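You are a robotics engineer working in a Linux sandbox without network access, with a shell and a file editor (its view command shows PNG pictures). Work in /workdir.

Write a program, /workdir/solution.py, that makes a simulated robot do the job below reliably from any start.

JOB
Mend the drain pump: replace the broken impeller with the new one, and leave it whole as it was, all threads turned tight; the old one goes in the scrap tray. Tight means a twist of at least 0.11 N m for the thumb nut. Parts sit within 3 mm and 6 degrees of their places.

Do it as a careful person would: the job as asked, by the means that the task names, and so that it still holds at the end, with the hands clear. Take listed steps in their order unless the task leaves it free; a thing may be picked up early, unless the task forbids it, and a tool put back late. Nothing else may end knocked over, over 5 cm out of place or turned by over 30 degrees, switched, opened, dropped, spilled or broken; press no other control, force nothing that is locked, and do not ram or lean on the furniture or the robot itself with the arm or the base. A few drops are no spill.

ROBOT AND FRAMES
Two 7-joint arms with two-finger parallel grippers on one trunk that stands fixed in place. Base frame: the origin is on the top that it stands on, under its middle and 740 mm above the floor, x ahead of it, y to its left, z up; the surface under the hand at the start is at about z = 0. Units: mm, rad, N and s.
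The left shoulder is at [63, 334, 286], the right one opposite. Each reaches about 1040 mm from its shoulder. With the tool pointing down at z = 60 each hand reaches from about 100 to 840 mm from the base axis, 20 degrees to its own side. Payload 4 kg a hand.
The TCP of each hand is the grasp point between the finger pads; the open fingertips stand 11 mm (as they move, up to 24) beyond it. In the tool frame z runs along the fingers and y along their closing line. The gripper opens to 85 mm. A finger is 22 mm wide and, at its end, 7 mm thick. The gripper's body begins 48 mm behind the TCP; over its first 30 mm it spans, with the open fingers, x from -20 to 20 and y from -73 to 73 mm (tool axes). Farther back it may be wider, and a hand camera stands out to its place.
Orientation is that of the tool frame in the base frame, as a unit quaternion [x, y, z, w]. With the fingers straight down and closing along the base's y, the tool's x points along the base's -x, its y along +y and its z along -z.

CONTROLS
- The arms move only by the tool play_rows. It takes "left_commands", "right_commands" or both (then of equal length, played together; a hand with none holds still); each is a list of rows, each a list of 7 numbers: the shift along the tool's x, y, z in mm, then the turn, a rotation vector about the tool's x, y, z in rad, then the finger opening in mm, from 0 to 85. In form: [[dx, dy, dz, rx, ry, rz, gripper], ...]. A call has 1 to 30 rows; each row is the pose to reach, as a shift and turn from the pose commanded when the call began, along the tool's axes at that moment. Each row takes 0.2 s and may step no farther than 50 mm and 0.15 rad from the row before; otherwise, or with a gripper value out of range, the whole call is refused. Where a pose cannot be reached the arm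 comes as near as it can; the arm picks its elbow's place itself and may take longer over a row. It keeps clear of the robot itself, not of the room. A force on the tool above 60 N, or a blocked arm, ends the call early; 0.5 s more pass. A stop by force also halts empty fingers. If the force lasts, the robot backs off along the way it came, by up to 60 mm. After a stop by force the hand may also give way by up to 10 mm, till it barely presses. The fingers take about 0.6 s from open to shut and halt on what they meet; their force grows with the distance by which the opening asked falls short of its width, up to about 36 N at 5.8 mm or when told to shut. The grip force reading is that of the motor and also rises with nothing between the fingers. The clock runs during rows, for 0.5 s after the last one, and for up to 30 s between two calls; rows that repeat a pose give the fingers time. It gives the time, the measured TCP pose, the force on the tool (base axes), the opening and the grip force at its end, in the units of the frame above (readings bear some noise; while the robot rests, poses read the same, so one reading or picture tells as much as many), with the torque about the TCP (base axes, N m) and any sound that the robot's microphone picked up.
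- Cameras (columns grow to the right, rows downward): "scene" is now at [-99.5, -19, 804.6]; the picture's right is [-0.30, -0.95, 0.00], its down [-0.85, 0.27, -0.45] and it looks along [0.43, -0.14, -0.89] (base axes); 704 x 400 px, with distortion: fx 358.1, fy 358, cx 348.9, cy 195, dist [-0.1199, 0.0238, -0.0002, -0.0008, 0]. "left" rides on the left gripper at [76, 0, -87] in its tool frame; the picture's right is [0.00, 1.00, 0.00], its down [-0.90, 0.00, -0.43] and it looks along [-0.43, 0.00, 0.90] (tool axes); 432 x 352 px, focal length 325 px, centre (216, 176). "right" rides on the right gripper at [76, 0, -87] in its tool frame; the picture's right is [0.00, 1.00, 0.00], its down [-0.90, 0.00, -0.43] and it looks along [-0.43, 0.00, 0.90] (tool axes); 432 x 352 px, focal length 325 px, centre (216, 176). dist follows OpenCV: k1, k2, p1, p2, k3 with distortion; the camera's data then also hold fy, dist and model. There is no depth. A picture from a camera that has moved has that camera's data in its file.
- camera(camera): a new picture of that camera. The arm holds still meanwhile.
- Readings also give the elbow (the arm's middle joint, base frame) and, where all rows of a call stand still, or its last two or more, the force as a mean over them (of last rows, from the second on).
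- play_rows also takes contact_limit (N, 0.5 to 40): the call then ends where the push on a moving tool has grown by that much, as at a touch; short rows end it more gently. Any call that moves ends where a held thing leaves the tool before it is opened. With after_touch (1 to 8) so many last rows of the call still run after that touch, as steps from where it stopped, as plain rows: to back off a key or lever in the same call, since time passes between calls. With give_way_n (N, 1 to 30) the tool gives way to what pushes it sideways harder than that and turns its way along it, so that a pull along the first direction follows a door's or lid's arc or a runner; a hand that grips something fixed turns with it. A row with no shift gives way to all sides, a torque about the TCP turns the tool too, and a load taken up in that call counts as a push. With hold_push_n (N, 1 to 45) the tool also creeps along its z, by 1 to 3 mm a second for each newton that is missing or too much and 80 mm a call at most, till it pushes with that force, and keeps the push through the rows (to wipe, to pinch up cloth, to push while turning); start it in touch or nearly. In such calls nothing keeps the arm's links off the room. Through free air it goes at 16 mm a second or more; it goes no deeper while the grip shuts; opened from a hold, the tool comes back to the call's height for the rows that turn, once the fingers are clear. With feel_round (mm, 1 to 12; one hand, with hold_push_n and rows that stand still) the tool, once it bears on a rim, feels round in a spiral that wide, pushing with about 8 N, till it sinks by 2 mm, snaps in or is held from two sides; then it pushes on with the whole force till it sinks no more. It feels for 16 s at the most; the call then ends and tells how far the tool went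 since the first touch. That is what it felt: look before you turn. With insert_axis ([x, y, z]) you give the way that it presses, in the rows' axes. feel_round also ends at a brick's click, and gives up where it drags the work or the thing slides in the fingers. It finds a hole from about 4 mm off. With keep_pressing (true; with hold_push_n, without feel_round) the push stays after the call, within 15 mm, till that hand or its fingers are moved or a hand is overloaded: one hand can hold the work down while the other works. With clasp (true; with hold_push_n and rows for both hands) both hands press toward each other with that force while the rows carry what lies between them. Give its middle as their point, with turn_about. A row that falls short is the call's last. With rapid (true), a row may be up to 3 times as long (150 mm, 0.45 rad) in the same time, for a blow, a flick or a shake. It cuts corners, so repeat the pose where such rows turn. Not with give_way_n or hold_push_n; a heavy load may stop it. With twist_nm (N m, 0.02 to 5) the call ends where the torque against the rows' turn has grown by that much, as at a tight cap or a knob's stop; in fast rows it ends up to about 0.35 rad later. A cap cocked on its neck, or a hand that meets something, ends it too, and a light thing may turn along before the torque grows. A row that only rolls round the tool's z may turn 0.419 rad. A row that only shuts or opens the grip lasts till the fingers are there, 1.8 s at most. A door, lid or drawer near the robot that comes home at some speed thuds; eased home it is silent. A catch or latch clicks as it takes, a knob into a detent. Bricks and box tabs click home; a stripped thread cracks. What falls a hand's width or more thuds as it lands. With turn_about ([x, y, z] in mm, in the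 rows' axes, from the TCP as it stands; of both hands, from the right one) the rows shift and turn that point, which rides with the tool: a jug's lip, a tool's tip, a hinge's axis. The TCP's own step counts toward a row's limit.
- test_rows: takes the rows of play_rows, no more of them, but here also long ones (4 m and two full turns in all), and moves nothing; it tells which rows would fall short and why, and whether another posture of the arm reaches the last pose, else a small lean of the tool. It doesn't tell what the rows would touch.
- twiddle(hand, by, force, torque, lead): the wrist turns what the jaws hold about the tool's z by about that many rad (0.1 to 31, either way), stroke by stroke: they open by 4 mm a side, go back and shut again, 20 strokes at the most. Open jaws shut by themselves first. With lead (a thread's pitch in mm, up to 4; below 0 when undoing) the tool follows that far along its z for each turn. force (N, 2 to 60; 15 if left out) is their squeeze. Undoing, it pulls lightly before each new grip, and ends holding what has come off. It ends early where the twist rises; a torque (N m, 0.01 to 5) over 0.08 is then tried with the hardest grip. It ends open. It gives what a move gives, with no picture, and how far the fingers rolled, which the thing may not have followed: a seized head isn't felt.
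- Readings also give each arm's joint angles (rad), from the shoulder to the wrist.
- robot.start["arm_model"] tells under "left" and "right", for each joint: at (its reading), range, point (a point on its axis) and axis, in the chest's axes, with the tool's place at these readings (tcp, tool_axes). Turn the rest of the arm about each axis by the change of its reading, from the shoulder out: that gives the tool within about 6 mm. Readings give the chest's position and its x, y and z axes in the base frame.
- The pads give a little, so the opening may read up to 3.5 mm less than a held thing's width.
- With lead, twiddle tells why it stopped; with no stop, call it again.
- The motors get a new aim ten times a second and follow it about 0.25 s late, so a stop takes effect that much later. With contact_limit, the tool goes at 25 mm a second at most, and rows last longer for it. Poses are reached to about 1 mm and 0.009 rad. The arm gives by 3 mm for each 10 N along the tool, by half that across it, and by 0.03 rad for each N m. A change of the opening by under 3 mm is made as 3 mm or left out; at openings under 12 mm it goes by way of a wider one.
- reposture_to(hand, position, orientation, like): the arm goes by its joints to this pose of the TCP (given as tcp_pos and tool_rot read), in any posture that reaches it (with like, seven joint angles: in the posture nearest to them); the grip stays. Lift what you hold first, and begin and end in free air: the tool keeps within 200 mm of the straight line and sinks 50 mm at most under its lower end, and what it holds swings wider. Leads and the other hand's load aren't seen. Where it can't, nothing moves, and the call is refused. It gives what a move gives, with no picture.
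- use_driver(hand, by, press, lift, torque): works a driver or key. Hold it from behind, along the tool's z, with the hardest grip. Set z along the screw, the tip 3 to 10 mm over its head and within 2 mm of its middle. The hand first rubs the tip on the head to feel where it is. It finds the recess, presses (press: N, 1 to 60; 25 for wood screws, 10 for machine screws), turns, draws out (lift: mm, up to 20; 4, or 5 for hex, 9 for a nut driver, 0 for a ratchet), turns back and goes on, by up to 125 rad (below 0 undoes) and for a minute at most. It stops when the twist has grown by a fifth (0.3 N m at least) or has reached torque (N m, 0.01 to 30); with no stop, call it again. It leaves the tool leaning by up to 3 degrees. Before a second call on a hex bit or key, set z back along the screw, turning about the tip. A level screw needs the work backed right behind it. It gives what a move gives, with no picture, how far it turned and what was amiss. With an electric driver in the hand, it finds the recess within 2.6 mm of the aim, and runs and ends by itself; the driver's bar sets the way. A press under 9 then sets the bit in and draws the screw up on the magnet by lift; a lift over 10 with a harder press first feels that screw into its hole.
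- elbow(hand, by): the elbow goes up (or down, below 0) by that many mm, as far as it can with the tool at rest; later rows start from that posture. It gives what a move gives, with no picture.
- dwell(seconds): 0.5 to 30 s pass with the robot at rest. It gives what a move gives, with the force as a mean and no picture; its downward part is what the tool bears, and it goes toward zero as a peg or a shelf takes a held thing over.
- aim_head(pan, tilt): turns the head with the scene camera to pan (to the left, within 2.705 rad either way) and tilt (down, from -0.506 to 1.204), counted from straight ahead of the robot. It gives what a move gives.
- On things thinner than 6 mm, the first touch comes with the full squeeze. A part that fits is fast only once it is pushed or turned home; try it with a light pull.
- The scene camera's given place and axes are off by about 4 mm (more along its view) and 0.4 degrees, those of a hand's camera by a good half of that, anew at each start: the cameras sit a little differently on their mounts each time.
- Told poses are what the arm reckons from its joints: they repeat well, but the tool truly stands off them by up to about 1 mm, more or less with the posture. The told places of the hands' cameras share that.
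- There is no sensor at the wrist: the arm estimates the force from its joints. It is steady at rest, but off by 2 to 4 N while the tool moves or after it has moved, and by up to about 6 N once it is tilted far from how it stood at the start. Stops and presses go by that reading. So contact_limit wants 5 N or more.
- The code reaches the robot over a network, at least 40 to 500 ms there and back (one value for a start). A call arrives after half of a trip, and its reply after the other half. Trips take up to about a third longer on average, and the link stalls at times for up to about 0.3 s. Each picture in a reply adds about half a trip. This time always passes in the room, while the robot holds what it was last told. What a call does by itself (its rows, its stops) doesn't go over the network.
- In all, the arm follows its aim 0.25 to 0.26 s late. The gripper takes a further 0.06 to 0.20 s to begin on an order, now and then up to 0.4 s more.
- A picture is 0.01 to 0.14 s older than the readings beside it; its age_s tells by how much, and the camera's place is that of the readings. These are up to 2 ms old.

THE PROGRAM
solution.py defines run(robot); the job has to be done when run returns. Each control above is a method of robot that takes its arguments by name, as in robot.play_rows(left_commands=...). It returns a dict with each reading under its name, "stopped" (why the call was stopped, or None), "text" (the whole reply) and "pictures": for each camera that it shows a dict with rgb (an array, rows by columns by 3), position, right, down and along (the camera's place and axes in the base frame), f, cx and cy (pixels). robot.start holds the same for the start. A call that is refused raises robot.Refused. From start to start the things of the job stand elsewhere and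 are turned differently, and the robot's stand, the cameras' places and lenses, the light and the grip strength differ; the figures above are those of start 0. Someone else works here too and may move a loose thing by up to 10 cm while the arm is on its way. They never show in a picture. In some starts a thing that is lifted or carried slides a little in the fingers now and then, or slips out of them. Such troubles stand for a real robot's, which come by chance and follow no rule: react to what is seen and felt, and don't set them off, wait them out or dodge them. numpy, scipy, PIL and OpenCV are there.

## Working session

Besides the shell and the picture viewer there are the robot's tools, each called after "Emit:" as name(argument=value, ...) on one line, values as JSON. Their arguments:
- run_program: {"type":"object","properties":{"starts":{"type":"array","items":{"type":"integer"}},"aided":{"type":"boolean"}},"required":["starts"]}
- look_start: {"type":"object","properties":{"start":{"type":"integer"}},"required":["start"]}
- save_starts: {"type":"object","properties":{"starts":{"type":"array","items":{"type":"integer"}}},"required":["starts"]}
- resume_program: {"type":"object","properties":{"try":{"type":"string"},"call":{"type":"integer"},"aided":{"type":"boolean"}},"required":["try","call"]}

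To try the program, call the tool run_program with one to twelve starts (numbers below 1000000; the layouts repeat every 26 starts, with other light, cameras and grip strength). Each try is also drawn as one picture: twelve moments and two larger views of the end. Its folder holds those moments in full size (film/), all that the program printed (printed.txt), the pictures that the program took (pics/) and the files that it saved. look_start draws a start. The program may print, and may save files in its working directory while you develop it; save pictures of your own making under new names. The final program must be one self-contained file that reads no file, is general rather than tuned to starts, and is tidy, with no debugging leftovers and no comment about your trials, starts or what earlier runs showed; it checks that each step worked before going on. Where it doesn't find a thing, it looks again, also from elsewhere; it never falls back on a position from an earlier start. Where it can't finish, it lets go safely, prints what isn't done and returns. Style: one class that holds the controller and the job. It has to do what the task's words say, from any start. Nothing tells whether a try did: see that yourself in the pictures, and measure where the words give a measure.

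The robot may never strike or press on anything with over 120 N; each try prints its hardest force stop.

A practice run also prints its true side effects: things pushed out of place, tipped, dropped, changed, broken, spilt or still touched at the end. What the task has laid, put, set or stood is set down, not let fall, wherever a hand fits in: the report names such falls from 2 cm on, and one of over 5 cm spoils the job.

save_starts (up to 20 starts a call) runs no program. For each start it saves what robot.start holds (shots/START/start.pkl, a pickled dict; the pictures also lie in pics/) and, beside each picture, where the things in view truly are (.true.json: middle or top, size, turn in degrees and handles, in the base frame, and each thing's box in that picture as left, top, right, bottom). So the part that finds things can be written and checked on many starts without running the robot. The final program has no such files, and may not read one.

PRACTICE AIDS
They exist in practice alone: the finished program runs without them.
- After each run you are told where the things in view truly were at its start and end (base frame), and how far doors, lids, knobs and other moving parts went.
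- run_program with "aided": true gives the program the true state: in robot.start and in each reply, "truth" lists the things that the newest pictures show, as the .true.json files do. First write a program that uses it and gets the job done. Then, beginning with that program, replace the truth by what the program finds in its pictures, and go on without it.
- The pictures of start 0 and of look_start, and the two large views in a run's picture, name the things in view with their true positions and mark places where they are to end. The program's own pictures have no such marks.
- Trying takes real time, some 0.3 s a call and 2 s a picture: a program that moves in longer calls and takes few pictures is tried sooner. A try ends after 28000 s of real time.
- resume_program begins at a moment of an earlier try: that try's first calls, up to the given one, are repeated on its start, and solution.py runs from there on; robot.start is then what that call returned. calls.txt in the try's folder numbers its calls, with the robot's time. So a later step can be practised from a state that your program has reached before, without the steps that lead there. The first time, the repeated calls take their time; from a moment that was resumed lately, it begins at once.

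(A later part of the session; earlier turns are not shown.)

```bash
cd /workdir/dev; ls src; cat build.sh; cat src/a_head* src/b_vision*
```

```text
a_head.py
b_vision.py
c_arm.py
d_plan.py
e_find.py
f_handle.py
g_pump.py
h_job.py
#!/bin/bash
cd /workdir; cat dev/src/[a-h]_*.py > solution.py; [ "$1" = dev ] && cat dev/tail.py >> solution.py; python -m py_compile solution.py && wc -l solution.py
"""Mends the drain pump: takes it apart, swaps the impeller and puts it together again.

Poses are 4 x 4 matrices in the base frame (mm, rad). A part's own frame lies in the middle of its
underside, with z up; the pump's x points at the stud opposite the spout.
"""
import re
from itertools import product
from types import SimpleNamespace as Record

import cv2
import numpy as np
from numpy.linalg import inv, norm
from scipy.spatial.transform import Rotation

_, ACROSS, UP = np.eye(3)
TURN = 2 * np.pi


def frame(at=(0, 0, 0), turn=(0, 0, 0)):
    """Poses from positions and rotation vectors, either of which may be a stack."""
    at, turn = np.broadcast_arrays(np.array(at, float), np.array(turn, float))
    pose = np.zeros(at.shape[:-1] + (4, 4))
    pose[..., :3, :3] = Rotation.from_rotvec(turn.reshape(-1, 3).copy()).as_matrix().reshape(at.shape + (3,))
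    pose[..., :3, 3], pose[..., 3, 3] = at, 1
    return pose


def upright(at=(0, 0, 0), yaw=0.0):
    return frame(at, np.multiply.outer(yaw, UP))


def raised(pose, by):
    return frame(np.multiply.outer(by, UP)) @ pose


def pitched(angle):
    return frame(turn=np.multiply.outer(angle, ACROSS))


def drawn_back(tool, by):
    return tool @ frame(-by * UP)


def carry(pose, points):
    return points @ np.swapaxes(pose[..., :3, :3], -1, -2) + pose[..., None, :3, 3]


def rotvec(pose):
    return Rotation.from_matrix(pose[..., :3, :3].reshape(-1, 3, 3)).as_rotvec().reshape(pose.shape[:-2] + (3,))


def yaw_of(pose):
    return np.arctan2(-pose[..., 0, 1], pose[..., 1, 1])


def tilt_of(pose):
    return np.arccos(np.clip(abs(pose[..., 2, 2]), 0, 1))


def apart(one, other):
    """The level distance between poses."""
    return norm(one[..., :2, 3] - other[..., :2, 3], axis=-1)


def circle(radius, z, at=(0, 0)):
    angles = np.linspace(0, TURN, 8 * int(2 + radius / 6), endpoint=False)
    return np.c_[at[0] + radius * np.cos(angles), at[1] + radius * np.sin(angles), np.full(len(angles), z)]


def drum(radius, low, high, at=(0, 0)):
    return np.r_[circle(radius, low, at), circle(radius, high, at)]


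def bar(near, far, width, low, high, yaw=0.0):
    corners = [(x, y, z) for z in (low, high) for x in (near, far) for y in (-width / 2, width / 2)]
    return carry(upright(yaw=yaw), np.array(corners, float))


def block(low, high, radius=0.0, half=(0, 0), at=(0, 0)):
    """An upright obstacle: a rectangle widened by a radius, between two heights."""
    return frame((*at, (low + high) / 2)), np.array([*half, (high - low) / 2]), radius


def placed(pose, *blocks):
    return [(pose @ centre, half, radius) for centre, half, radius in blocks]


# The robot.
SHOULDER = {'left': np.array([60, 330, 285.7]), 'right': np.array([60, -330, 285.7])}
SIDE = {'left': 1, 'right': -1}
OTHER = {'left': 'right', 'right': 'left'}
UPPER_ARM, FOREARM, WRIST = 420.8, 314.3, 309.5
DOWN = np.diag([-1.0, 1.0, -1.0, 1.0])
CAMERA = frame((76, 0, -87), (0, -np.radians(25.5), 0)) @ upright(yaw=TURN / 4)
FINGERTIP = (20, 28, 40, 50, 54, 70, 85), (24.1, 23.9, 22.8, 21.1, 20.3, 16.5, 11)
TRUNK = [block(0, 150, 58), block(0, 850, 0, (95, 45), (-135, 0))]
TRUNK += [block(0, 350, 55, at=shoulder[:2]) for shoulder in SHOULDER.values()]
REACH = 246, 728
TWIST = np.radians([45, 315])
READY, RAISED = (0.04, 0, 1.46, 0, 1.64, 0), (-0.2, 0, 1.0, 0, 1.2, 0)
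YAWS = np.radians(np.arange(0, 360, 15))
ROLLS = np.radians([-100, -50, 0, 50, 100])
LEANS = np.radians([0, 8, -8, 15, -15, 22, -22, 29, -29])
OPEN, SHUT = 85, 0
STAND_OFF, HOVER = 55, 138
TIGHT = 0.17

# The things: convex solids and rings to find them by, blocks to keep clear of, and how to hold them.
ARMS = np.radians([0, 115, -115])
STUDS = 50 * np.c_[np.cos(ARMS), np.sin(ARMS)]
STUD_TOP, SHAFT_TOP, THREAD_START, PITCH = 109, 79, 102, 1.0
PLATE = bar(-59.5, 59.5, 148.6, 10, 10.3)
LUGS = [placed(upright(yaw=yaw), block(0, 7, 9.5, (12, 0), (38, 0)))[0] for yaw in ARMS]
VANES = [bar(7, 20.1, 1.9, 3, 13, (k + 0.5) * TURN / 6) for k in range(6)]
TRAY_RIM = np.concatenate([circle(9, 26, (x, y)) for x in (-31, 31) for y in (-41, 41)])
PUMP = Record(
    solids=[PLATE, drum(60.6, 54.4, 62), drum(2.6, 62, SHAFT_TOP)]
    + [drum(2.8, 62, 89, at) for at in STUDS]
    + [np.r_[drum(3, 96, 107, at), circle(2, STUD_TOP, at)] for at in STUDS],
    rings=[circle(22.7, 62.9), circle(26.7, 62.9), circle(2.35, SHAFT_TOP)] + [circle(2, STUD_TOP, at) for at in STUDS],
    blocks=[block(0, 12, 2, (60, 75)), block(0, 113, 62), block(0, 127, 17)],
    core=58, face=62, radius=75, period=TURN)
CHAMBER = Record(
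    solids=[drum(26.8, 0, 28), drum(9.9, -60, -25, (0, 14))[:, [2, 0, 1]]]
    + [drum(9.3, 0, 6.4, at) for at in STUDS] + [bar(22, 48, 14.5, 0, 6.4, yaw) for yaw in ARMS],
    rings=[circle(26.8, 28), circle(11.8, 28)] + [circle(3.3, 6.4, at) for at in STUDS],
    blocks=[block(0, 28, 27), block(0, 25, 11, (13, 0), (-38, 0)), *LUGS],
    core=26, face=22, radius=61, period=TURN,
    entry=STUD_TOP, width=54, opening=68, tips=19, grips=np.radians([20, -20, 45, -45, 135, -135, 160, -160]))
COVER = Record(
    solids=[drum(27, 0, 6), np.r_[drum(14.2, 6, 36), circle(15.8, 32.3)]]
    + [drum(9.3, 0, 6, at) for at in STUDS] + [bar(22, 48, 14.9, 0, 6, yaw) for yaw in ARMS],
    rings=[circle(14.1, 36), circle(11.3, 36)] + [circle(3.25, 6, at) for at in STUDS],
    blocks=[block(0, 7, 27), block(0, 36, 16), *LUGS],
    core=26, face=10, radius=60, period=TURN,
    entry=STUD_TOP, width=30, opening=46, tips=16.5, grips=YAWS[abs(np.sin(2 * YAWS)) > 0.8])
IMPELLER = Record(
    solids=[drum(20.2, 0, 3), drum(6.9, 3, 21)] + VANES,
    rings=[circle(6.9, 21), circle(3.1, 21)] + [vane[4:] for vane in VANES],
    blocks=[block(0, 21, 22)],
    core=19, face=7, radius=21, period=TURN / 6,
    entry=SHAFT_TOP, width=40, opening=54, tips=0.7, grips=np.radians(np.arange(0, 360, 60)))
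NUT = Record(
    solids=[drum(10.3, 5, 16)], rings=[circle(3.2, 16)], blocks=[block(0, 16, 12)],
    core=10, face=13, radius=11, period=0,
    entry=STUD_TOP, width=21, opening=31, tips=4.2, grips=YAWS)
TRAY = Record(
    solids=[np.r_[TRAY_RIM, TRAY_RIM * (0.95, 0.95, 0)]], rings=[TRAY_RIM],
    blocks=[block(0, 27, 2, (0, 48), (x, 0)) for x in (-38, 38)] + [block(0, 27, 2, (38, 0), (0, y)) for y in (-48, 48)],
    core=42, face=13, radius=64, period=TURN / 2, floor=4)
LEAFLET = Record(slope=np.radians(30), length=305, width=420, foot=193)

# How far a fit may move a pose: along x, y, z, and about them.
STANDING = np.array([4, 4, 0.01, 1e-4, 1e-4, 0.1])
HELD = np.array([4, 4, 0.05, 1e-3, 1e-3, 0.1])
FREE = np.array([4, 4, 4, 0.1, 0.1, 0.1])
GOOD_FIT = 0.36

# The top-down map of the table.
CELL = 3
GRID = np.stack(np.meshgrid(np.arange(-600, 1000, CELL), np.arange(-1000, 1000, CELL), [0], indexing='ij'),
                -1)[:, :, 0].astype(float)


class PumpRepair:
    """The controller of the two arms and the job that they do."""

    def __init__(self, robot):
        def thing(name, shape, colour, seat=None, place='pump'):
            return Record(name=name, shape=shape, colour=colour, seat=seat, place=place, rise=0, pose=None,
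                          hold=None, taker=None)

        self.robot = robot
        self.reading = robot.start
        self.hand = self.main = self.held = self.home = None
        self.grip, self.trail = OPEN, []
        self.bias = {hand: np.zeros(3) for hand in SIDE}
        self.lens = {}
        self.pump = thing('pump', PUMP, 'dark', place='table')
        self.tray = thing('scrap tray', TRAY, 'red', place='table')
        self.old = thing('broken impeller', IMPELLER, 'brown', upright((0, 0, 64)))
        self.new = thing('new impeller', IMPELLER, 'pale', upright((0, 0, 64)), 'table')
        self.chamber = thing('pump chamber', CHAMBER, 'grey', upright((0, 0, 62)))
        self.cover = thing('inlet cover', COVER, 'pale', upright((0, 0, 90)))
        self.nuts = [thing(f'thumb nut {k + 1}', NUT, 'blue', upright((*at, 96))) for k, at in enumerate(STUDS)]
        self.things = [self.pump, self.tray, self.old, self.new, self.chamber, self.cover, *self.nuts]
        self.fixtures = list(TRUNK)
        self.bare = np.zeros(GRID.shape[:2], bool)
        self.table = np.ones(GRID.shape[:2], bool)

    # ------------------------------------------------------------------ pictures

    def look(self, camera=None):
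        camera = camera or self.hand
        view = self.develop(self.robot.camera(camera=camera)['pictures'][camera], camera)
        if camera in SIDE:
            self.bias[camera] = view.tool[:3, 3] - self.reading[camera + '_tcp_pos']
        return view

    def develop(self, picture, camera):
        """Turns a picture into a pinhole view with its edge directions and colour classes."""
        rgb = picture['rgb'].astype(np.float32)
        centre = np.array([picture['cx'], picture['cy']]) - 0.5
        if 'dist' in picture:
            matrix = np.array([[picture['f'], 0, centre[0]], [0, picture['fy'], centre[1]], [0, 0, 1]])
            pinhole = np.array([[picture['f'], 0, centre[0]], [0, picture['f'], centre[1]], [0, 0, 1]])
            rgb = cv2.undistort(rgb, matrix, np.array(picture['dist'], float), None, pinhole)
        told = np.eye(4)
        told[:3] = np.c_[picture['right'], picture['down'], picture['along'], picture['position']]
        image = cv2.GaussianBlur(rgb, (0, 0), 0.7)
        slope = (cv2.Sobel(image, -1, 1, 0) + 1j * cv2.Sobel(image, -1, 0, 1)) / 8
        edges = (slope ** 2).sum(2) / ((abs(slope) ** 2).sum(2) + 16)
        edges = cv2.GaussianBlur(edges.real, (0, 0), 0.9) + 1j * cv2.GaussianBlur(edges.imag, (0, 0), 0.9)
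        red, light, blue = np.log(image + 6).transpose(2, 0, 1)
        red, blue = red - light, blue - light
        green = (red + blue < -0.14) & (red < 0.12) & (blue < -0.08)
        light = light - np.median(light[green] if green.any() else light)
        plain = ~green & (red < 0.2) & (blue - red < 0.15)
        colours = dict(green=green, blue=blue - red > 0.2, red=(red > 0.45) & (blue > -0.45),
                       brown=(red > 0.2) & (red < 0.45) & (blue < -0.28), pale=plain & (light > -0.4),
                       grey=plain & (light > -1.1), dark=plain & (light < -0.35))
        view = Record(image=image, edges=edges, colours=colours, focal=picture['f'], centre=centre, fingers=[],
                      camera=told @ self.lens.get(camera, np.eye(4)),
                      doubt=np.array([0, 0, 0 if camera in self.lens else 4, 0, 0, 0]))
        if camera in SIDE:
            view.tool = told @ inv(CAMERA)
            view.fingers = [carry(view.tool, solid) for solid in self.fingers(self.reading[camera + '_gripper_width'])]
        return view

    @staticmethod
    def fingers(width):
        """Convex solids that cover the fingers and their links, in the tool frame."""
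        tip, inner = np.interp(width, *FINGERTIP), width / 2
        pad = (inner - 1, tip + 1), (inner + 8, tip + 1), (inner - 1, tip - 45), (inner + 24, tip - 45)
        link = (inner + 3, tip - 40), (inner + 24, tip - 40), (inner + 3, -62), (75, -62), (62, tip - 55)
        return [np.array([(x, side * y, z) for x in (-half, half) for y, z in section])
                for side in (1, -1) for half, section in ((12, pad), (20, link))]

    @staticmethod
    def project(view, points, camera=None):
        camera = view.camera if camera is None else camera
        local = (points - camera[:3, 3]) @ camera[:3, :3]
        return view.focal * local[..., :2] / np.maximum(local[..., 2:], 5) + view.centre

    @staticmethod
    def sample(image, pixels, outside=0):
        column, row = np.moveaxis(np.round(pixels).astype(int), -1, 0)
        inside = (column > 1) & (row > 1) & (column < image.shape[1] - 2) & (row < image.shape[0] - 2)
        return np.where(inside, image[row * inside, column * inside], outside)

    # ------------------------------------------------------------------ fitting outlines

    def pose_of(self, part):
        if part.place == 'pump':
            return None if self.pump.pose is None else self.pump.pose @ raised(part.seat, part.rise)
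        return self.tool() @ part.hold if part.place == 'hand' else part.pose

    def body(self, part, what):
        """A thing's solids or rings in its own frame; the pump's include those of the parts on it."""
        own = list(getattr(part.shape, what))
        if part is self.pump:
            own += [carry(raised(other.seat, other.rise), piece) for other in self.things if other.place == 'pump'
                    for piece in getattr(other.shape, what)]
        return own

    def heights(self, view, part, pose):
        """For each pixel, the top of the highest known solid in it."""
        solids = [carry(pose, solid) for solid in self.body(part, 'solids')]
        for other in self.things:
            counted = other is part or (other.place == 'pump' and part is self.pump)
            if not counted and other is not self.tray and self.pose_of(other) is not None:
                solids += [carry(self.pose_of(other), solid) for solid in other.shape.solids]
        layers = sorted(((solid[:, 2].max(), solid) for solid in solids), key=lambda layer: layer[0])
        heights = np.full(view.image.shape[:2], -50, np.float32)
        for top, solid in layers + [(999, finger) for finger in view.fingers]:
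            hull = cv2.convexHull(np.round(16 * self.project(view, solid).clip(-4000, 4000)).astype(np.int32))
            cv2.fillConvexPoly(heights, hull, float(top), shift=4)
        return heights

    def outline(self, view, part, pose, only_round=False):
        """Points on the thing's visible edges, in its own frame, with the edges' normals in the picture."""
        heights = self.heights(view, part, pose)
        points, normals = [np.zeros((0, 3))], [np.zeros((0, 2))]
        for what, step_down in (('solids', 0.3), ('rings', -0.3)):
            for piece in self.body(part, what):
                radii = norm(piece[:, :2], axis=1)
                if only_round and (len(piece) <= 8 or np.ptp(radii) > 2):
                    continue
                corners = carry(pose, piece)
                top, pixels = corners[:, 2].max(), self.project(view, corners)
                first = cv2.convexHull(pixels.astype(np.float32), returnPoints=False)[:, 0]
                second = np.roll(first, -1)
                sides = pixels[second] - pixels[first]
                lengths = norm(sides, axis=1) + 1e-9
                ends = np.cumsum(lengths)
                along = np.linspace(0, ends[-1], int(np.clip(ends[-1] / 2.5, 10, 400)), endpoint=False)
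                side = np.searchsorted(ends, along, 'right')
                back = ((ends[side] - along) / lengths[side])[:, None]
                spots = pixels[second[side]] - back * sides[side]
                outward = sides[side][:, ::-1] * (1, -1) / lengths[side, None]
                seen = ((self.sample(heights, spots - 2.5 * outward, 999) < top + 0.3)
                        & (self.sample(heights, spots + 2.5 * outward, 999) < top - step_down))
                points.append((back * piece[first[side]] + (1 - back) * piece[second[side]])[seen])
                normals.append(outward[seen])
        return np.concatenate(points), np.concatenate(normals)

    def slide(self, view, part, pose, reach, only_round=False):
        """The level shift of the pose that lays the outline best along the picture's edges, and its score."""
        points, normals = self.outline(view, part, pose, only_round)
        step = 2 * norm(pose[:3, 3] + part.shape.face * UP - view.camera[:3, 3]) / view.focal
        steps = step * np.arange(-np.ceil(reach / step), np.ceil(reach / step) + 1)
        shifts = np.stack(np.meshgrid(steps, steps, [0]), -1).reshape(-1, 3)
        edges = self.sample(view.edges, self.project(view, carry(pose, points) + shifts[:, None]))
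        scores = (edges @ (normals @ (1, -1j)) ** 2).real / (len(points) + 15)
        return frame(shifts[scores.argmax()]) @ pose, scores.max()

    def edge_marks(self, view, part, pose, reach):
        """The outline's points, and where along its normals the picture's edges really lie."""
        points, normals = self.outline(view, part, pose)
        if not len(points):
            return points, normals, np.zeros(0), np.zeros(0)
        pixels = self.project(view, carry(pose, points))
        steps = np.arange(-reach - 1, reach + 1.01, 0.5)
        probes = (pixels[:, None] + steps[:, None] * normals[:, None]).astype(np.float32)
        profile = cv2.remap(view.image, probes, None, cv2.INTER_LINEAR, borderMode=cv2.BORDER_REPLICATE)
        slope = norm(profile[:, 2:] - profile[:, :-2], axis=2)
        before, here, after = slope[:, :-2], slope[:, 1:-1], slope[:, 2:]
        merit = here * (here >= before) * (here >= after) * np.exp(-(steps[2:-2] / reach) ** 2)
        best = np.arange(len(points)), merit.argmax(1)
        bend = np.minimum(before[best] - 2 * here[best] + after[best], -1e-3)
        offsets = steps[2:-2][best[1]] + np.clip(0.25 * (before[best] - after[best]) / bend, -0.5, 0.5)
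        return points, normals, (pixels * normals).sum(1) + offsets, np.minimum(here[best] / 20, 1) * merit.any(1)

    def fit(self, views, part, guess, spread, starts=None):
        """Refines a pose on the edges of one or more views; gives it and the correction of their camera."""
        scale, change = np.r_[spread, views[0].doubt], np.zeros(12)

        def moved(change):
            shift, turn, lens_shift, lens_turn = (change * scale).reshape(4, 3)
            return frame(guess[:3, 3] + shift, turn) @ frame(-guess[:3, 3]) @ guess, frame(lens_shift, lens_turn)

        def misfit(change):
            pose, lens = moved(change)
            return np.concatenate([
                weights * ((self.project(view, carry(pose, points), view.camera @ lens) * normals).sum(1) - targets)
                for view, (points, normals, targets, weights) in zip(views, marks)])

        for reach in (4, 3, 2, 1.5, 1.5):
            pose, lens = moved(change)
            marks = [self.edge_marks(Record(**{**vars(view), 'camera': view.camera @ lens}), part, start, reach)
                     for view, start in zip(views, starts or [pose] * len(views))]
            errors = misfit(change)
            slopes = np.stack([misfit(change + nudge) - errors for nudge in 1e-3 * np.eye(12)], 1) / 1e-3
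            step = np.zeros(12)
            for softness in (20 if starts else 2, 1, 0.5, 0.3, 0.3):
                trust = slopes.T / (1 + ((errors + slopes @ step) / (softness * reach)) ** 2)
                step = -np.linalg.solve(trust @ slopes + 4 * np.eye(12), trust @ errors + 4 * change)
            change, starts = change + step, None
        return moved(change)

    def match(self, view, part, guess, reach=5, spin=False, spread=STANDING):
        """The pose near the guess (with spin, at any yaw) that fits the picture best, and how well it does."""
        pose = guess
        if part is not self.tray:
            pose, reach = self.slide(view, part, guess, reach, only_round=spin)[0], 1
        if spin or part is self.tray:
            count = int(spin * part.shape.period * part.shape.radius / 2.6) + 1
            yaws = (np.arange(count) - count // 2) * part.shape.period / count
            pose = max((self.slide(view, part, pose @ upright(yaw=yaw), reach) for yaw in yaws),
                       key=lambda found: found[1])[0]
        pose, lens = self.fit([view], part, pose, spread)
        return pose, self.slide(Record(**{**vars(view), 'camera': view.camera @ lens}), part, pose, 0)[1]

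    # ------------------------------------------------------------------ finding things

    def from_above(self, view, colour, height):
        """A colour class of the view, laid out on the map as if it lay at that height."""
        return self.sample(view.colours[colour], self.project(view, GRID + height * UP))

    def hints(self, views, part):
        """Places with a patch of the thing's colour and size, those amid bare table first."""
        def mean(mask, inner, outer):
            steps = CELL * np.arange(-(outer // CELL), outer // CELL + 1)
            radii = np.hypot(steps, steps[:, None])
            ring = np.float32((radii >= inner) & (radii <= outer))
            return cv2.filter2D(np.float32(mask), -1, ring / ring.sum())

        shape, response = part.shape, 0
        for view in views:
            inside = mean(self.from_above(view, part.colour, shape.face), 0, shape.core)
            around = mean(self.from_above(view, 'green', shape.face), shape.radius + 6, shape.radius + 21)
            response = np.maximum(response, inside * (around + 0.5 * (part.colour in ('red', 'blue'))) * self.table)
        found = []
        while response.max() > 0.2 and len(found) < 6:
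            at = GRID[np.unravel_index(response.argmax(), response.shape)]
            response[norm(GRID - at, axis=2) < shape.radius + 15] = 0
            found.append(upright(at))
        return [hint for hint in found if not self.taken(part, hint)]

    def taken(self, part, pose):
        """Whether a place is that of the pump or of another thing that looks the same."""
        return any(other is not part and other.place == 'table' and other.pose is not None
                   and apart(pose, other.pose) < other.shape.core + 5
                   for other in self.things if other is self.pump or other.colour == part.colour)

    def recognise(self, view, part):
        """Finds a thing that stands on the table, where it was last seen or else anywhere in the view."""
        found = [] if part.pose is None else [self.match(view, part, part.pose, 8, spin=part is not self.pump)]
        if not found or found[0][1] < GOOD_FIT + 0.12 or not self.coloured(view, part, found[0][0]):
            found += [self.match(view, part, hint, 6 + part.shape.core / 2, spin=True)
                      for hint in self.hints([view], part)]
        found = [(pose, score) for pose, score in found if score > GOOD_FIT and self.coloured(view, part, pose)]
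        if found:
            part.pose = max(found, key=lambda candidate: candidate[1])[0]
        return bool(found)

    def coloured(self, view, part, pose):
        face = carry(pose, circle(0.7 * part.shape.core, part.shape.face))
        return self.sample(view.colours[part.colour], self.project(view, face)).mean() > 0.2

    def lies_in_tray(self, view, part):
        if part is not self.old or self.tray.pose is None:
            return False
        inside = self.distances(GRID + UP, placed(self.tray.pose, block(0, 2, 4, (30, 40)))) < 0
        return (inside & self.from_above(view, part.colour, TRAY.face)).sum() * CELL ** 2 > 300

    def check_hold(self, view):
        """Measures how the held part lies in the fingers; it may have slid down or tipped since it was taken."""
        part = self.held
        pads = view.tool @ frame(15 * UP)
        gripped = inv(self.pose_of(part)) @ pads
        fits = [self.match(view, part, self.pose_of(part), 2, spread=HELD)]
        for drop, tip in product((0, 3, 6), (0, 0.2, -0.2, 0.4, -0.4)):
            pose, score = self.match(view, part, raised(pads @ pitched(tip) @ inv(gripped), -drop), 6, spread=FREE)
            fits.append((pose, score - 0.07 - 0.02 * apart(pose @ gripped, pads)))
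        pose, score = max(fits, key=lambda found: found[1])
        if score > GOOD_FIT - 0.1:
            part.hold = inv(view.tool) @ pose

    def rise_of(self, view, part):
        """How far a part stands above its seat in the pump, or None if it is not there."""
        seat = self.pump.pose @ part.seat
        pose = max((raised(seat, rise) for rise in range(-2, 50)), key=lambda pose: self.slide(view, part, pose, 0)[1])
        pose, score = self.match(view, part, pose, 0, spread=FREE * (0.01, 0.01, 1, 1, 1, 1))
        if score > GOOD_FIT - 0.1 and self.coloured(view, part, pose):
            return pose[2, 3] - seat[2, 3] + 10 * tilt_of(pose)
        return None

    def looks_bare(self, view, pose):
        """Whether the table is bare where the held part is to stand, as far as it can be seen; notes where it is not."""
        under = self.distances(GRID + UP, placed(self.standing(pose), *self.held.shape.blocks)) < 7
        hidden = cv2.dilate(self.heights(view, self.held, self.pose_of(self.held)), np.ones((13, 13))) > 0
        covered = under & self.sample(~view.colours['green'] & ~hidden, self.project(view, GRID), False)
        if covered.sum() * CELL ** 2 < 120:
            return True
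        self.bare &= ~covered
        return False

    def map_table(self, views):
        """Marks where the table lies, and where it was seen to be bare."""
        for view in views:
            self.bare |= self.from_above(view, 'green', 0).astype(bool)
        bare = cv2.morphologyEx(self.bare.astype(np.uint8), cv2.MORPH_CLOSE, np.ones((3, 3)))
        wide = cv2.morphologyEx(bare, cv2.MORPH_OPEN, np.ones((17, 17)))
        if not wide.any():
            raise RuntimeError('the table is not to be seen')
        self.table = cv2.fillConvexPoly(np.zeros_like(wide), cv2.convexHull(cv2.findNonZero(wide)), 1) > 0
        self.bare = (bare > 0) & self.table

    def map_walls(self):
        """Walls stand along the table's back and may stand beyond its ends; the elbows keep farther from them."""
        top = carry(inv(self.pump.pose), GRID[self.table])
        (_, right, _), (back, left, _) = top.min(0), top.max(0)
        for at in (back + 1000, 0), (0, left + 1250), (0, right - 1250):
            self.fixtures += placed(self.pump.pose, block(0, 1500, 0, (1000, 1000), at),
                                    block(560, 1500, 90, (1000, 1000), at))

    def map_leaflet(self, views):
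        """Fits the leaning board: pale just inside its border and not just outside."""
        def border(margin):
            across, upward = LEAFLET.width / 2 + margin, np.linspace(0, LEAFLET.length, 12)
            flat = [(0, side * across, up) for side in (-1, 1) for up in upward[1:-1]]
            flat += [(0, y, up) for y in np.linspace(-190, 190, 14) for up in (-margin, LEAFLET.length + margin)]
            return carry(pitched(LEAFLET.slope), np.array(flat))

        def best(around, reach, step, yaws, margin):
            steps = np.arange(-reach, reach + 1, step)
            shifts = np.stack(np.meshgrid(steps, steps, [0]), -1).reshape(-1, 3)
            poses = np.concatenate([around @ upright(shifts, yaw) for yaw in yaws])
            fits = 0
            for view in views:
                inner, outer = (self.sample(view.colours['pale'], self.project(view, carry(poses, border(side))), edge)
                                for side, edge in ((-margin, False), (margin, True)))
                fits = fits | inner & ~outer
            return poses[fits.sum(1).argmax()], fits.mean(1).max()

        pose, _ = best(self.pump.pose @ frame((240, 0, 0)), 240, 12, np.radians(np.arange(-40, 41, 4)), 10)
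        pose, score = best(pose, 15, 3, np.radians(np.arange(-4, 5)), 5)
        if score > 0.3:
            half = LEAFLET.foot / 2, LEAFLET.width / 2
            self.fixtures += placed(pose @ pitched(LEAFLET.slope), block(0, LEAFLET.length + 12, 12, (0, half[1])))
            self.fixtures += placed(pose, block(0, 10, 5, half, (half[0], 0)))
```

```bash
cd /workdir/dev; cat src/c_arm* src/d_plan*
```

```text
    # ------------------------------------------------------------------ moving an arm

    def tool(self):
        return frame(np.add(self.reading[self.hand + '_tcp_pos'], self.bias[self.hand]),
                     Rotation.from_quat(self.reading[self.hand + '_tool_rot']).as_rotvec())

    def width(self):
        return self.reading[self.hand + '_gripper_width']

    def send(self, rows, **options):
        """Plays rows; tells whether they were stopped. A part that leaves the fingers raises InterruptedError."""
        self.reading = self.robot.play_rows(**{self.hand + '_commands': np.array(rows, float).tolist()}, **options)
        self.grip = rows[-1][6]
        stopped = self.reading['stopped'] or ''
        if self.held and ('left the tool' in stopped or self.width() < self.held.shape.width / 2):
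            raise InterruptedError
        return bool(stopped)

    def rows_to(self, poses):
        """Rows that lead from where the tool stands through the poses."""
        steps, rows, last = inv(self.tool()) @ poses, [], np.zeros(3)
        for step, turn in zip(steps, rotvec(steps)):
            windings = np.outer(1 + TURN * np.arange(-1, 2) / max(norm(turn), 1e-9), turn)
            last = windings[norm(windings - last, axis=1).argmin()]
            rows.append([*step[:3, 3], *last, self.grip])
        return rows

    def rehearse(self, rows):
        return self.robot.test_rows(**{self.hand + '_commands': np.array(rows, float).tolist()})['text']

    def rows_in_reach(self, rows):
        short = re.search(r'fall short: row (\d+)', self.rehearse(rows))
        return int(short.group(1)) - 1 if short else len(rows)

    def move(self, *waypoints, step=35, **options):
        """Goes straight from pose to pose; tells whether it was stopped."""
        poses = [self.tool()]
        for waypoint in waypoints:
            change = inv(poses[-1]) @ waypoint
            shift, turn = change[:3, 3], rotvec(change)
            shares = np.linspace(0, 1, int(max(norm(shift) / step, norm(turn) / 0.12)) + 2)[1:, None]
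            poses += list(poses[-1] @ frame(shares * shift, shares * turn))
        return self.follow(np.array(poses[1:]), **options)

    def follow(self, poses, **options):
        for chunk in np.array_split(poses, (len(poses) + 19) // 20):
            if norm((inv(self.tool()) @ chunk[0])[:3, 3]) > 49 or norm(rotvec(inv(self.tool()) @ chunk[0])) > 0.149:
                return True
            if self.send(self.rows_to(chunk), **options):
                return True
        return False

    def lower(self, goal, pushes):
        """Sinks onto a pose with growing pushes; gives the height that is left."""
        for push in pushes:
            self.move(raised(goal, -1.5 - 0.3 * push), step=4, contact_limit=push)
            gap = self.tool()[2, 3] - goal[2, 3]
            if gap < 1.5:
                break
        return gap

    def squeeze(self, part):
        """Shuts the fingers; tells whether they hold something as wide as the part."""
        self.send([[0, 0, 0, 0, 0, 0, SHUT]])
        return abs(self.width() - part.shape.width) < 4

    def release(self, opening, back):
        """Opens the fingers and draws them straight back."""
        self.held = None
        self.send([[0, 0, -share * back, 0, 0, 0, opening] for share in (0, 0, 0.1, 0.3, 0.6, 1)])

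    def swing(self, hand, *postures):
        """Takes an arm by its joints through postures, each a bearing and the six further angles."""
        side = SIDE[hand]
        joints = np.array(self.reading[hand + '_joint angles'])
        for bearing, angles in postures:
            start, end = joints, np.array([-side * bearing, *angles])
            count = int((abs(end - start) * (1, 1, 1, 1, 1, 1, 0.4)).max() / 0.5) + 1
            for joints in np.linspace(start, end, count + 1)[1:]:
                roll, pitch = side * joints[::2] * (-1, 1, 1, 1), joints[1::2]
                pose = frame(SHOULDER[hand])
                for link, length in enumerate((UPPER_ARM, FOREARM, WRIST)):
                    pose = pose @ upright(yaw=roll[link]) @ pitched(pitch[link]) @ frame(length * UP)
                pose = pose @ upright(yaw=roll[3] + np.pi)
                self.reading = self.robot.reposture_to(
                    hand=hand, position=pose[:3, 3].tolist(), like=joints.tolist(),
                    orientation=Rotation.from_matrix(pose[:3, :3]).as_quat().tolist())
                if self.reading['stopped']:
                    raise RuntimeError(f'the {hand} arm met something on its way')

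    def stowage(self, hand):
        """The bearing of the pump from an arm, and how far the arm leans away from it while it waits."""
        x, y, _ = self.pump.pose[:3, 3] - SHOULDER[hand]
        return np.arctan2(y, x), 0.55 if np.hypot(x, y) < 400 else 0.2

    def stow(self, hand):
        bearing, lean = self.stowage(hand)
        x, y, _ = self.reading[hand + '_tcp_pos'] - SHOULDER[hand]
        self.swing(hand, (np.arctan2(y, x), RAISED), (bearing, (-lean, 0, lean + 0.2, 0, 1.0, 0)))

    def use(self, hand):
        """Brings an arm out; the other one waits upright."""
        if hand != self.hand:
            if self.hand:
                if not self.travel(self.polar_pose(self.hand, np.array([self.stowage(self.hand)[0], 330, 420, np.pi, 0, 0]))):
                    raise RuntimeError(f'the {self.hand} arm cannot make way')
                self.stow(self.hand)
            bearing = self.stowage(hand)[0]
            self.swing(hand, (bearing, RAISED), (bearing, READY))
            self.hand, self.grip, self.trail = hand, OPEN, []

    # ------------------------------------------------------------------ keeping clear

    @staticmethod
    def polar(hand, poses):
        """Tool poses as the wrist's bearing and radius, the tool's height, its twist and its lean."""
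        wrist = drawn_back(poses, WRIST)[..., :3, 3] - SHOULDER[hand]
        bearing = np.arctan2(wrist[..., 1], wrist[..., 0])
        turn = upright(yaw=-bearing) @ poses @ DOWN
        lean = np.cross(UP, turn[..., :3, 2]) / np.sinc(tilt_of(turn) / np.pi)[..., None]
        twist = yaw_of(frame(turn=-lean) @ turn) % TURN
        return np.stack([bearing, norm(wrist[..., :2], axis=-1), poses[..., 2, 3], twist, lean[..., 0], lean[..., 1]], -1)

    @staticmethod
    def polar_pose(hand, states):
        """The tool poses of polar states, with the wrist drawn into its reach."""
        bearing, radius, height, twist, *lean = np.moveaxis(states, -1, 0)
        turn = frame(turn=np.stack([*lean, 0 * twist], -1)) @ upright(yaw=twist) @ DOWN
        rise = height - WRIST * turn[..., 2, 2] - SHOULDER[hand][2]
        radius = np.clip(radius, *(np.sqrt(np.maximum(reach ** 2 - rise ** 2, 0)) for reach in REACH))
        wrist = frame(np.stack([np.minimum(radius, 885 - 0.75 * rise), 0 * radius, rise], -1))
        return upright(SHOULDER[hand], bearing) @ wrist @ drawn_back(turn, -WRIST)

    @staticmethod
    def hanging(hand, at):
        """Tool poses straight down at given places, with the wrist in the middle of its range."""
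        x, y, _ = np.moveaxis(at - SHOULDER[hand], -1, 0)
        return upright(at, np.arctan2(-y, -x)) @ DOWN

    def obstacles(self, hand, ignore=None):
        other = OTHER[hand]
        bearing, lean = self.stowage(other)
        shoulder = upright(SHOULDER[other], bearing)
        blocks = self.fixtures + placed(shoulder, block(-55, 55, 46, (0, 28)))
        blocks += placed(shoulder @ pitched(-lean), block(0, UPPER_ARM + 50, 55))
        for thing in self.things:
            skipped = thing is self.held or thing is ignore or thing.place == 'pump'
            if not skipped and thing.pose is not None:
                blocks += placed(thing.pose, *thing.shape.blocks)
        return blocks

    @staticmethod
    def distances(points, blocks):
        """How far each point is from the nearest block; below 0 inside."""
        least = np.inf
        for centre, half, radius in blocks:
            x, y, z = np.moveaxis(abs((points - centre[:3, 3]) @ centre[:3, :3]) - half, -1, 0)
            level = np.hypot(x.clip(0), y.clip(0)) - radius
            least = np.minimum(least, np.hypot(level.clip(0), z.clip(0)) + np.maximum(level, z).clip(None, 0))
        return least

    def balls(self, opening):
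        """Spheres (x, y, z, radius) that stand for the hand and its load, in the tool frame."""
        tip, inner, link = np.interp(opening, *FINGERTIP), opening / 2, 39 + 16 * opening / OPEN
        half = [(x, inner + 3.5, tip - 4, 4) for x in (-7, 7)] + [(x, inner + 5, tip - 17, 6) for x in (-6, 6)]
        half += [(0, inner + 9, tip - 34, 13), (0, link, -52, 18), (0, link, -80, 18), (74, 10, -90, 14)]
        balls = [(x, side * y, z, radius) for side in (1, -1) for x, y, z, radius in half] + [(50, 0, -100, 22)]
        balls += [(0, 0, z, 45) for z in np.linspace(-90, -WRIST, 6)]
        if self.held:
            balls += [(*at, 0) for at in carry(self.held.hold, np.concatenate(self.held.shape.solids)[::9])]
        return np.array(balls)

    def room(self, hand, poses, opening, ignore=None):
        """For each tool pose, how far the arm and its load are from the things and from the limits of its joints."""
        bearing, radius = self.polar(hand, poses)[:, :2].T
        wrist = drawn_back(poses, WRIST)[:, :3, 3]
        rise = wrist[:, 2] - SHOULDER[hand][2]
        span = np.hypot(radius, rise)
        within = span.clip(*REACH)
        lift = np.arctan2(radius, rise) - np.arccos((UPPER_ARM ** 2 + within ** 2 - FOREARM ** 2) / (2 * UPPER_ARM * within))
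        bend = np.arccos((within ** 2 - UPPER_ARM ** 2 - FOREARM ** 2) / (2 * UPPER_ARM * FOREARM))
        elbow = upright(SHOULDER[hand], bearing) @ pitched(lift) @ frame(UPPER_ARM * UP) @ pitched(bend)
        bent = inv(elbow) @ poses
        way = np.where(bent[:, 0, 2] < 0, -1, 1)
        angles = (np.arctan2(bent[:, 1, 2], way * bent[:, 0, 2]), np.arccos(bent[:, 2, 2].clip(-1, 1)),
                  np.arctan2(bent[:, 2, 1], way * bent[:, 2, 0]))
        room = np.min([span - REACH[0], REACH[1] - span, bearing * 100 + 295, 295 - bearing * 100]
                      + [100 * (limit - abs(angle)) for limit, angle in zip((1.3, 1.95, 2.4), angles)], 0)
        balls = self.balls(opening)
        forearm = wrist[:, None] + np.linspace(0.15, 1, 6)[:, None] * (elbow[:, :3, 3] - wrist)[:, None]
        points = np.concatenate([carry(poses, balls[:, :3]), forearm], 1)
        distances = self.distances(points, self.obstacles(hand, ignore))
        return np.minimum(room, (distances - np.r_[balls[:, 3], [45] * 6]).min(1))

    def ways(self, goal):
        """Free ways up, across and down to a pose as rows of poses, the clearest and shortest first."""
        start, end = self.polar(self.hand, np.array([self.tool(), goal]))
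        wound = np.pi - SIDE[self.hand] * self.reading[self.hand + '_joint angles'][6]
        start[3] += TURN * np.round((wound - start[3]) / TURN)
        heights, found = np.unique(np.maximum((0, 175, 260, 335, 410), max(start[2], end[2]))), []
        leans = (1, 0) if norm([start[4:], end[4:]]) > 0.07 else (0,)
        for height, radius, lean in product(heights, (None, 190, 260, 340, 430, 530), leans):
            corners = np.array([start, start, start, end, end, end])
            corners[1:5, 2] = height
            corners[1:5, 4:] *= lean
            if radius:
                corners[2:4, 1] = radius
            states = np.concatenate([np.linspace(one, other, count) for one, other, count
                                     in zip(corners, corners[1:], (12, 10, 36, 10, 12))])
            poses = self.polar_pose(self.hand, states)
            steps = inv(poses[:-1]) @ poses[1:]
            rows = np.maximum(norm(steps[:, :3, 3], axis=1) / 38, norm(rotvec(steps), axis=1) / 0.12) + 1e-6
            room = self.room(self.hand, poses, max(self.grip, self.width()))
            if room.min() > min(0, room[0], room[-1]) - 1.5:
                marks = np.linspace(0, rows.sum(), int(rows.sum()) + 2)[1:]
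                spaced = np.stack([np.interp(marks, np.r_[0, rows.cumsum()], column) for column in states.T], 1)
                found.append((rows @ (1 + ((25 - room[1:]).clip(0) / 8) ** 2), spaced))
        return [self.polar_pose(self.hand, states) for _, states in sorted(found, key=lambda way: way[0])[:3]]

    def travel(self, goal, *beyond):
        """Goes to a pose if it, and any beyond it, can be reached; tells whether the tool is there."""
        for way in self.ways(goal):
            trial = self.rows_to(np.array([*way[::-(len(way) // 29 + 1)][::-1], *beyond]))
            if self.rows_in_reach(trial) == len(trial):
                self.trail = way[:-1]
                return not self.follow(way) and norm((inv(self.tool()) @ goal)[:3, 3]) < 12
        return self.back_out() and self.travel(goal, *beyond)

    def back_out(self):
        """Retraces the last way a little if the robot's own body keeps the hand from rising; tells whether it did."""
        rising = self.rows_to(raised(self.tool(), np.linspace(0, max(220 - self.tool()[2, 3], 0), 6)))
        if not len(self.trail) or 'would meet' not in self.rehearse(rising):
            return False
        steps, self.trail = self.trail[:-3:-1], self.trail[:-2]
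        return not self.move(*steps, contact_limit=8)

    def go_over(self, goals, stand_off, opening, ignore=None, costs=0, hands=None):
        """Picks the best of many tool poses and travels to stand off from it; gives it, or None if none will do."""
        hovers = drawn_back(goals, stand_off)
        for hand in hands or [self.hand]:
            room = np.minimum(self.room(hand, goals, opening, ignore), self.room(hand, hovers, opening, ignore))
            twist, lean = self.polar(hand, goals)[:, 3], tilt_of(goals)
            merit = room.clip(None, 20) - costs - 14 * (lean > 0.07) - 20 * lean - 2 * abs(twist - np.pi)
            merit -= 12 * (self.room(hand, raised(hovers, (200 - hovers[:, 2, 3]).clip(0)), opening, ignore) < 0)
            if hand == self.hand:
                merit -= 2 * abs(twist - self.polar(hand, self.tool())[3])
            merit[room < 0] = -np.inf
            for _ in range(min(10, np.isfinite(merit).sum())):
                best = merit.argmax()
                self.use(hand)
                self.grip = SHUT if self.held else opening
                if self.travel(hovers[best], goals[best]):
                    return goals[best]
                merit -= (apart(goals, goals[best]) < 120) * (12 + 8 * (abs(twist - twist[best]) < 0.4))
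                merit[best] = -np.inf
        return None

    def free_rolls(self):
        """How far the tool can roll either way where it stands."""
        ends = []
        for limit in self.polar(self.hand, self.tool())[3] - TWIST[::-1]:
            rolls = np.linspace(0, limit, 31)
            room = self.room(self.hand, self.tool() @ upright(yaw=rolls[1:]), NUT.opening, self.pump)
            clear = min(np.cumprod(room > -10).sum(), self.rows_in_reach([[0, 0, 0, 0, 0, roll, self.grip] for roll in rolls[1:]]))
            ends.append(rolls[clear])
        return min(ends[0] + 0.05, 0), max(ends[1] - 0.05, 0)
```

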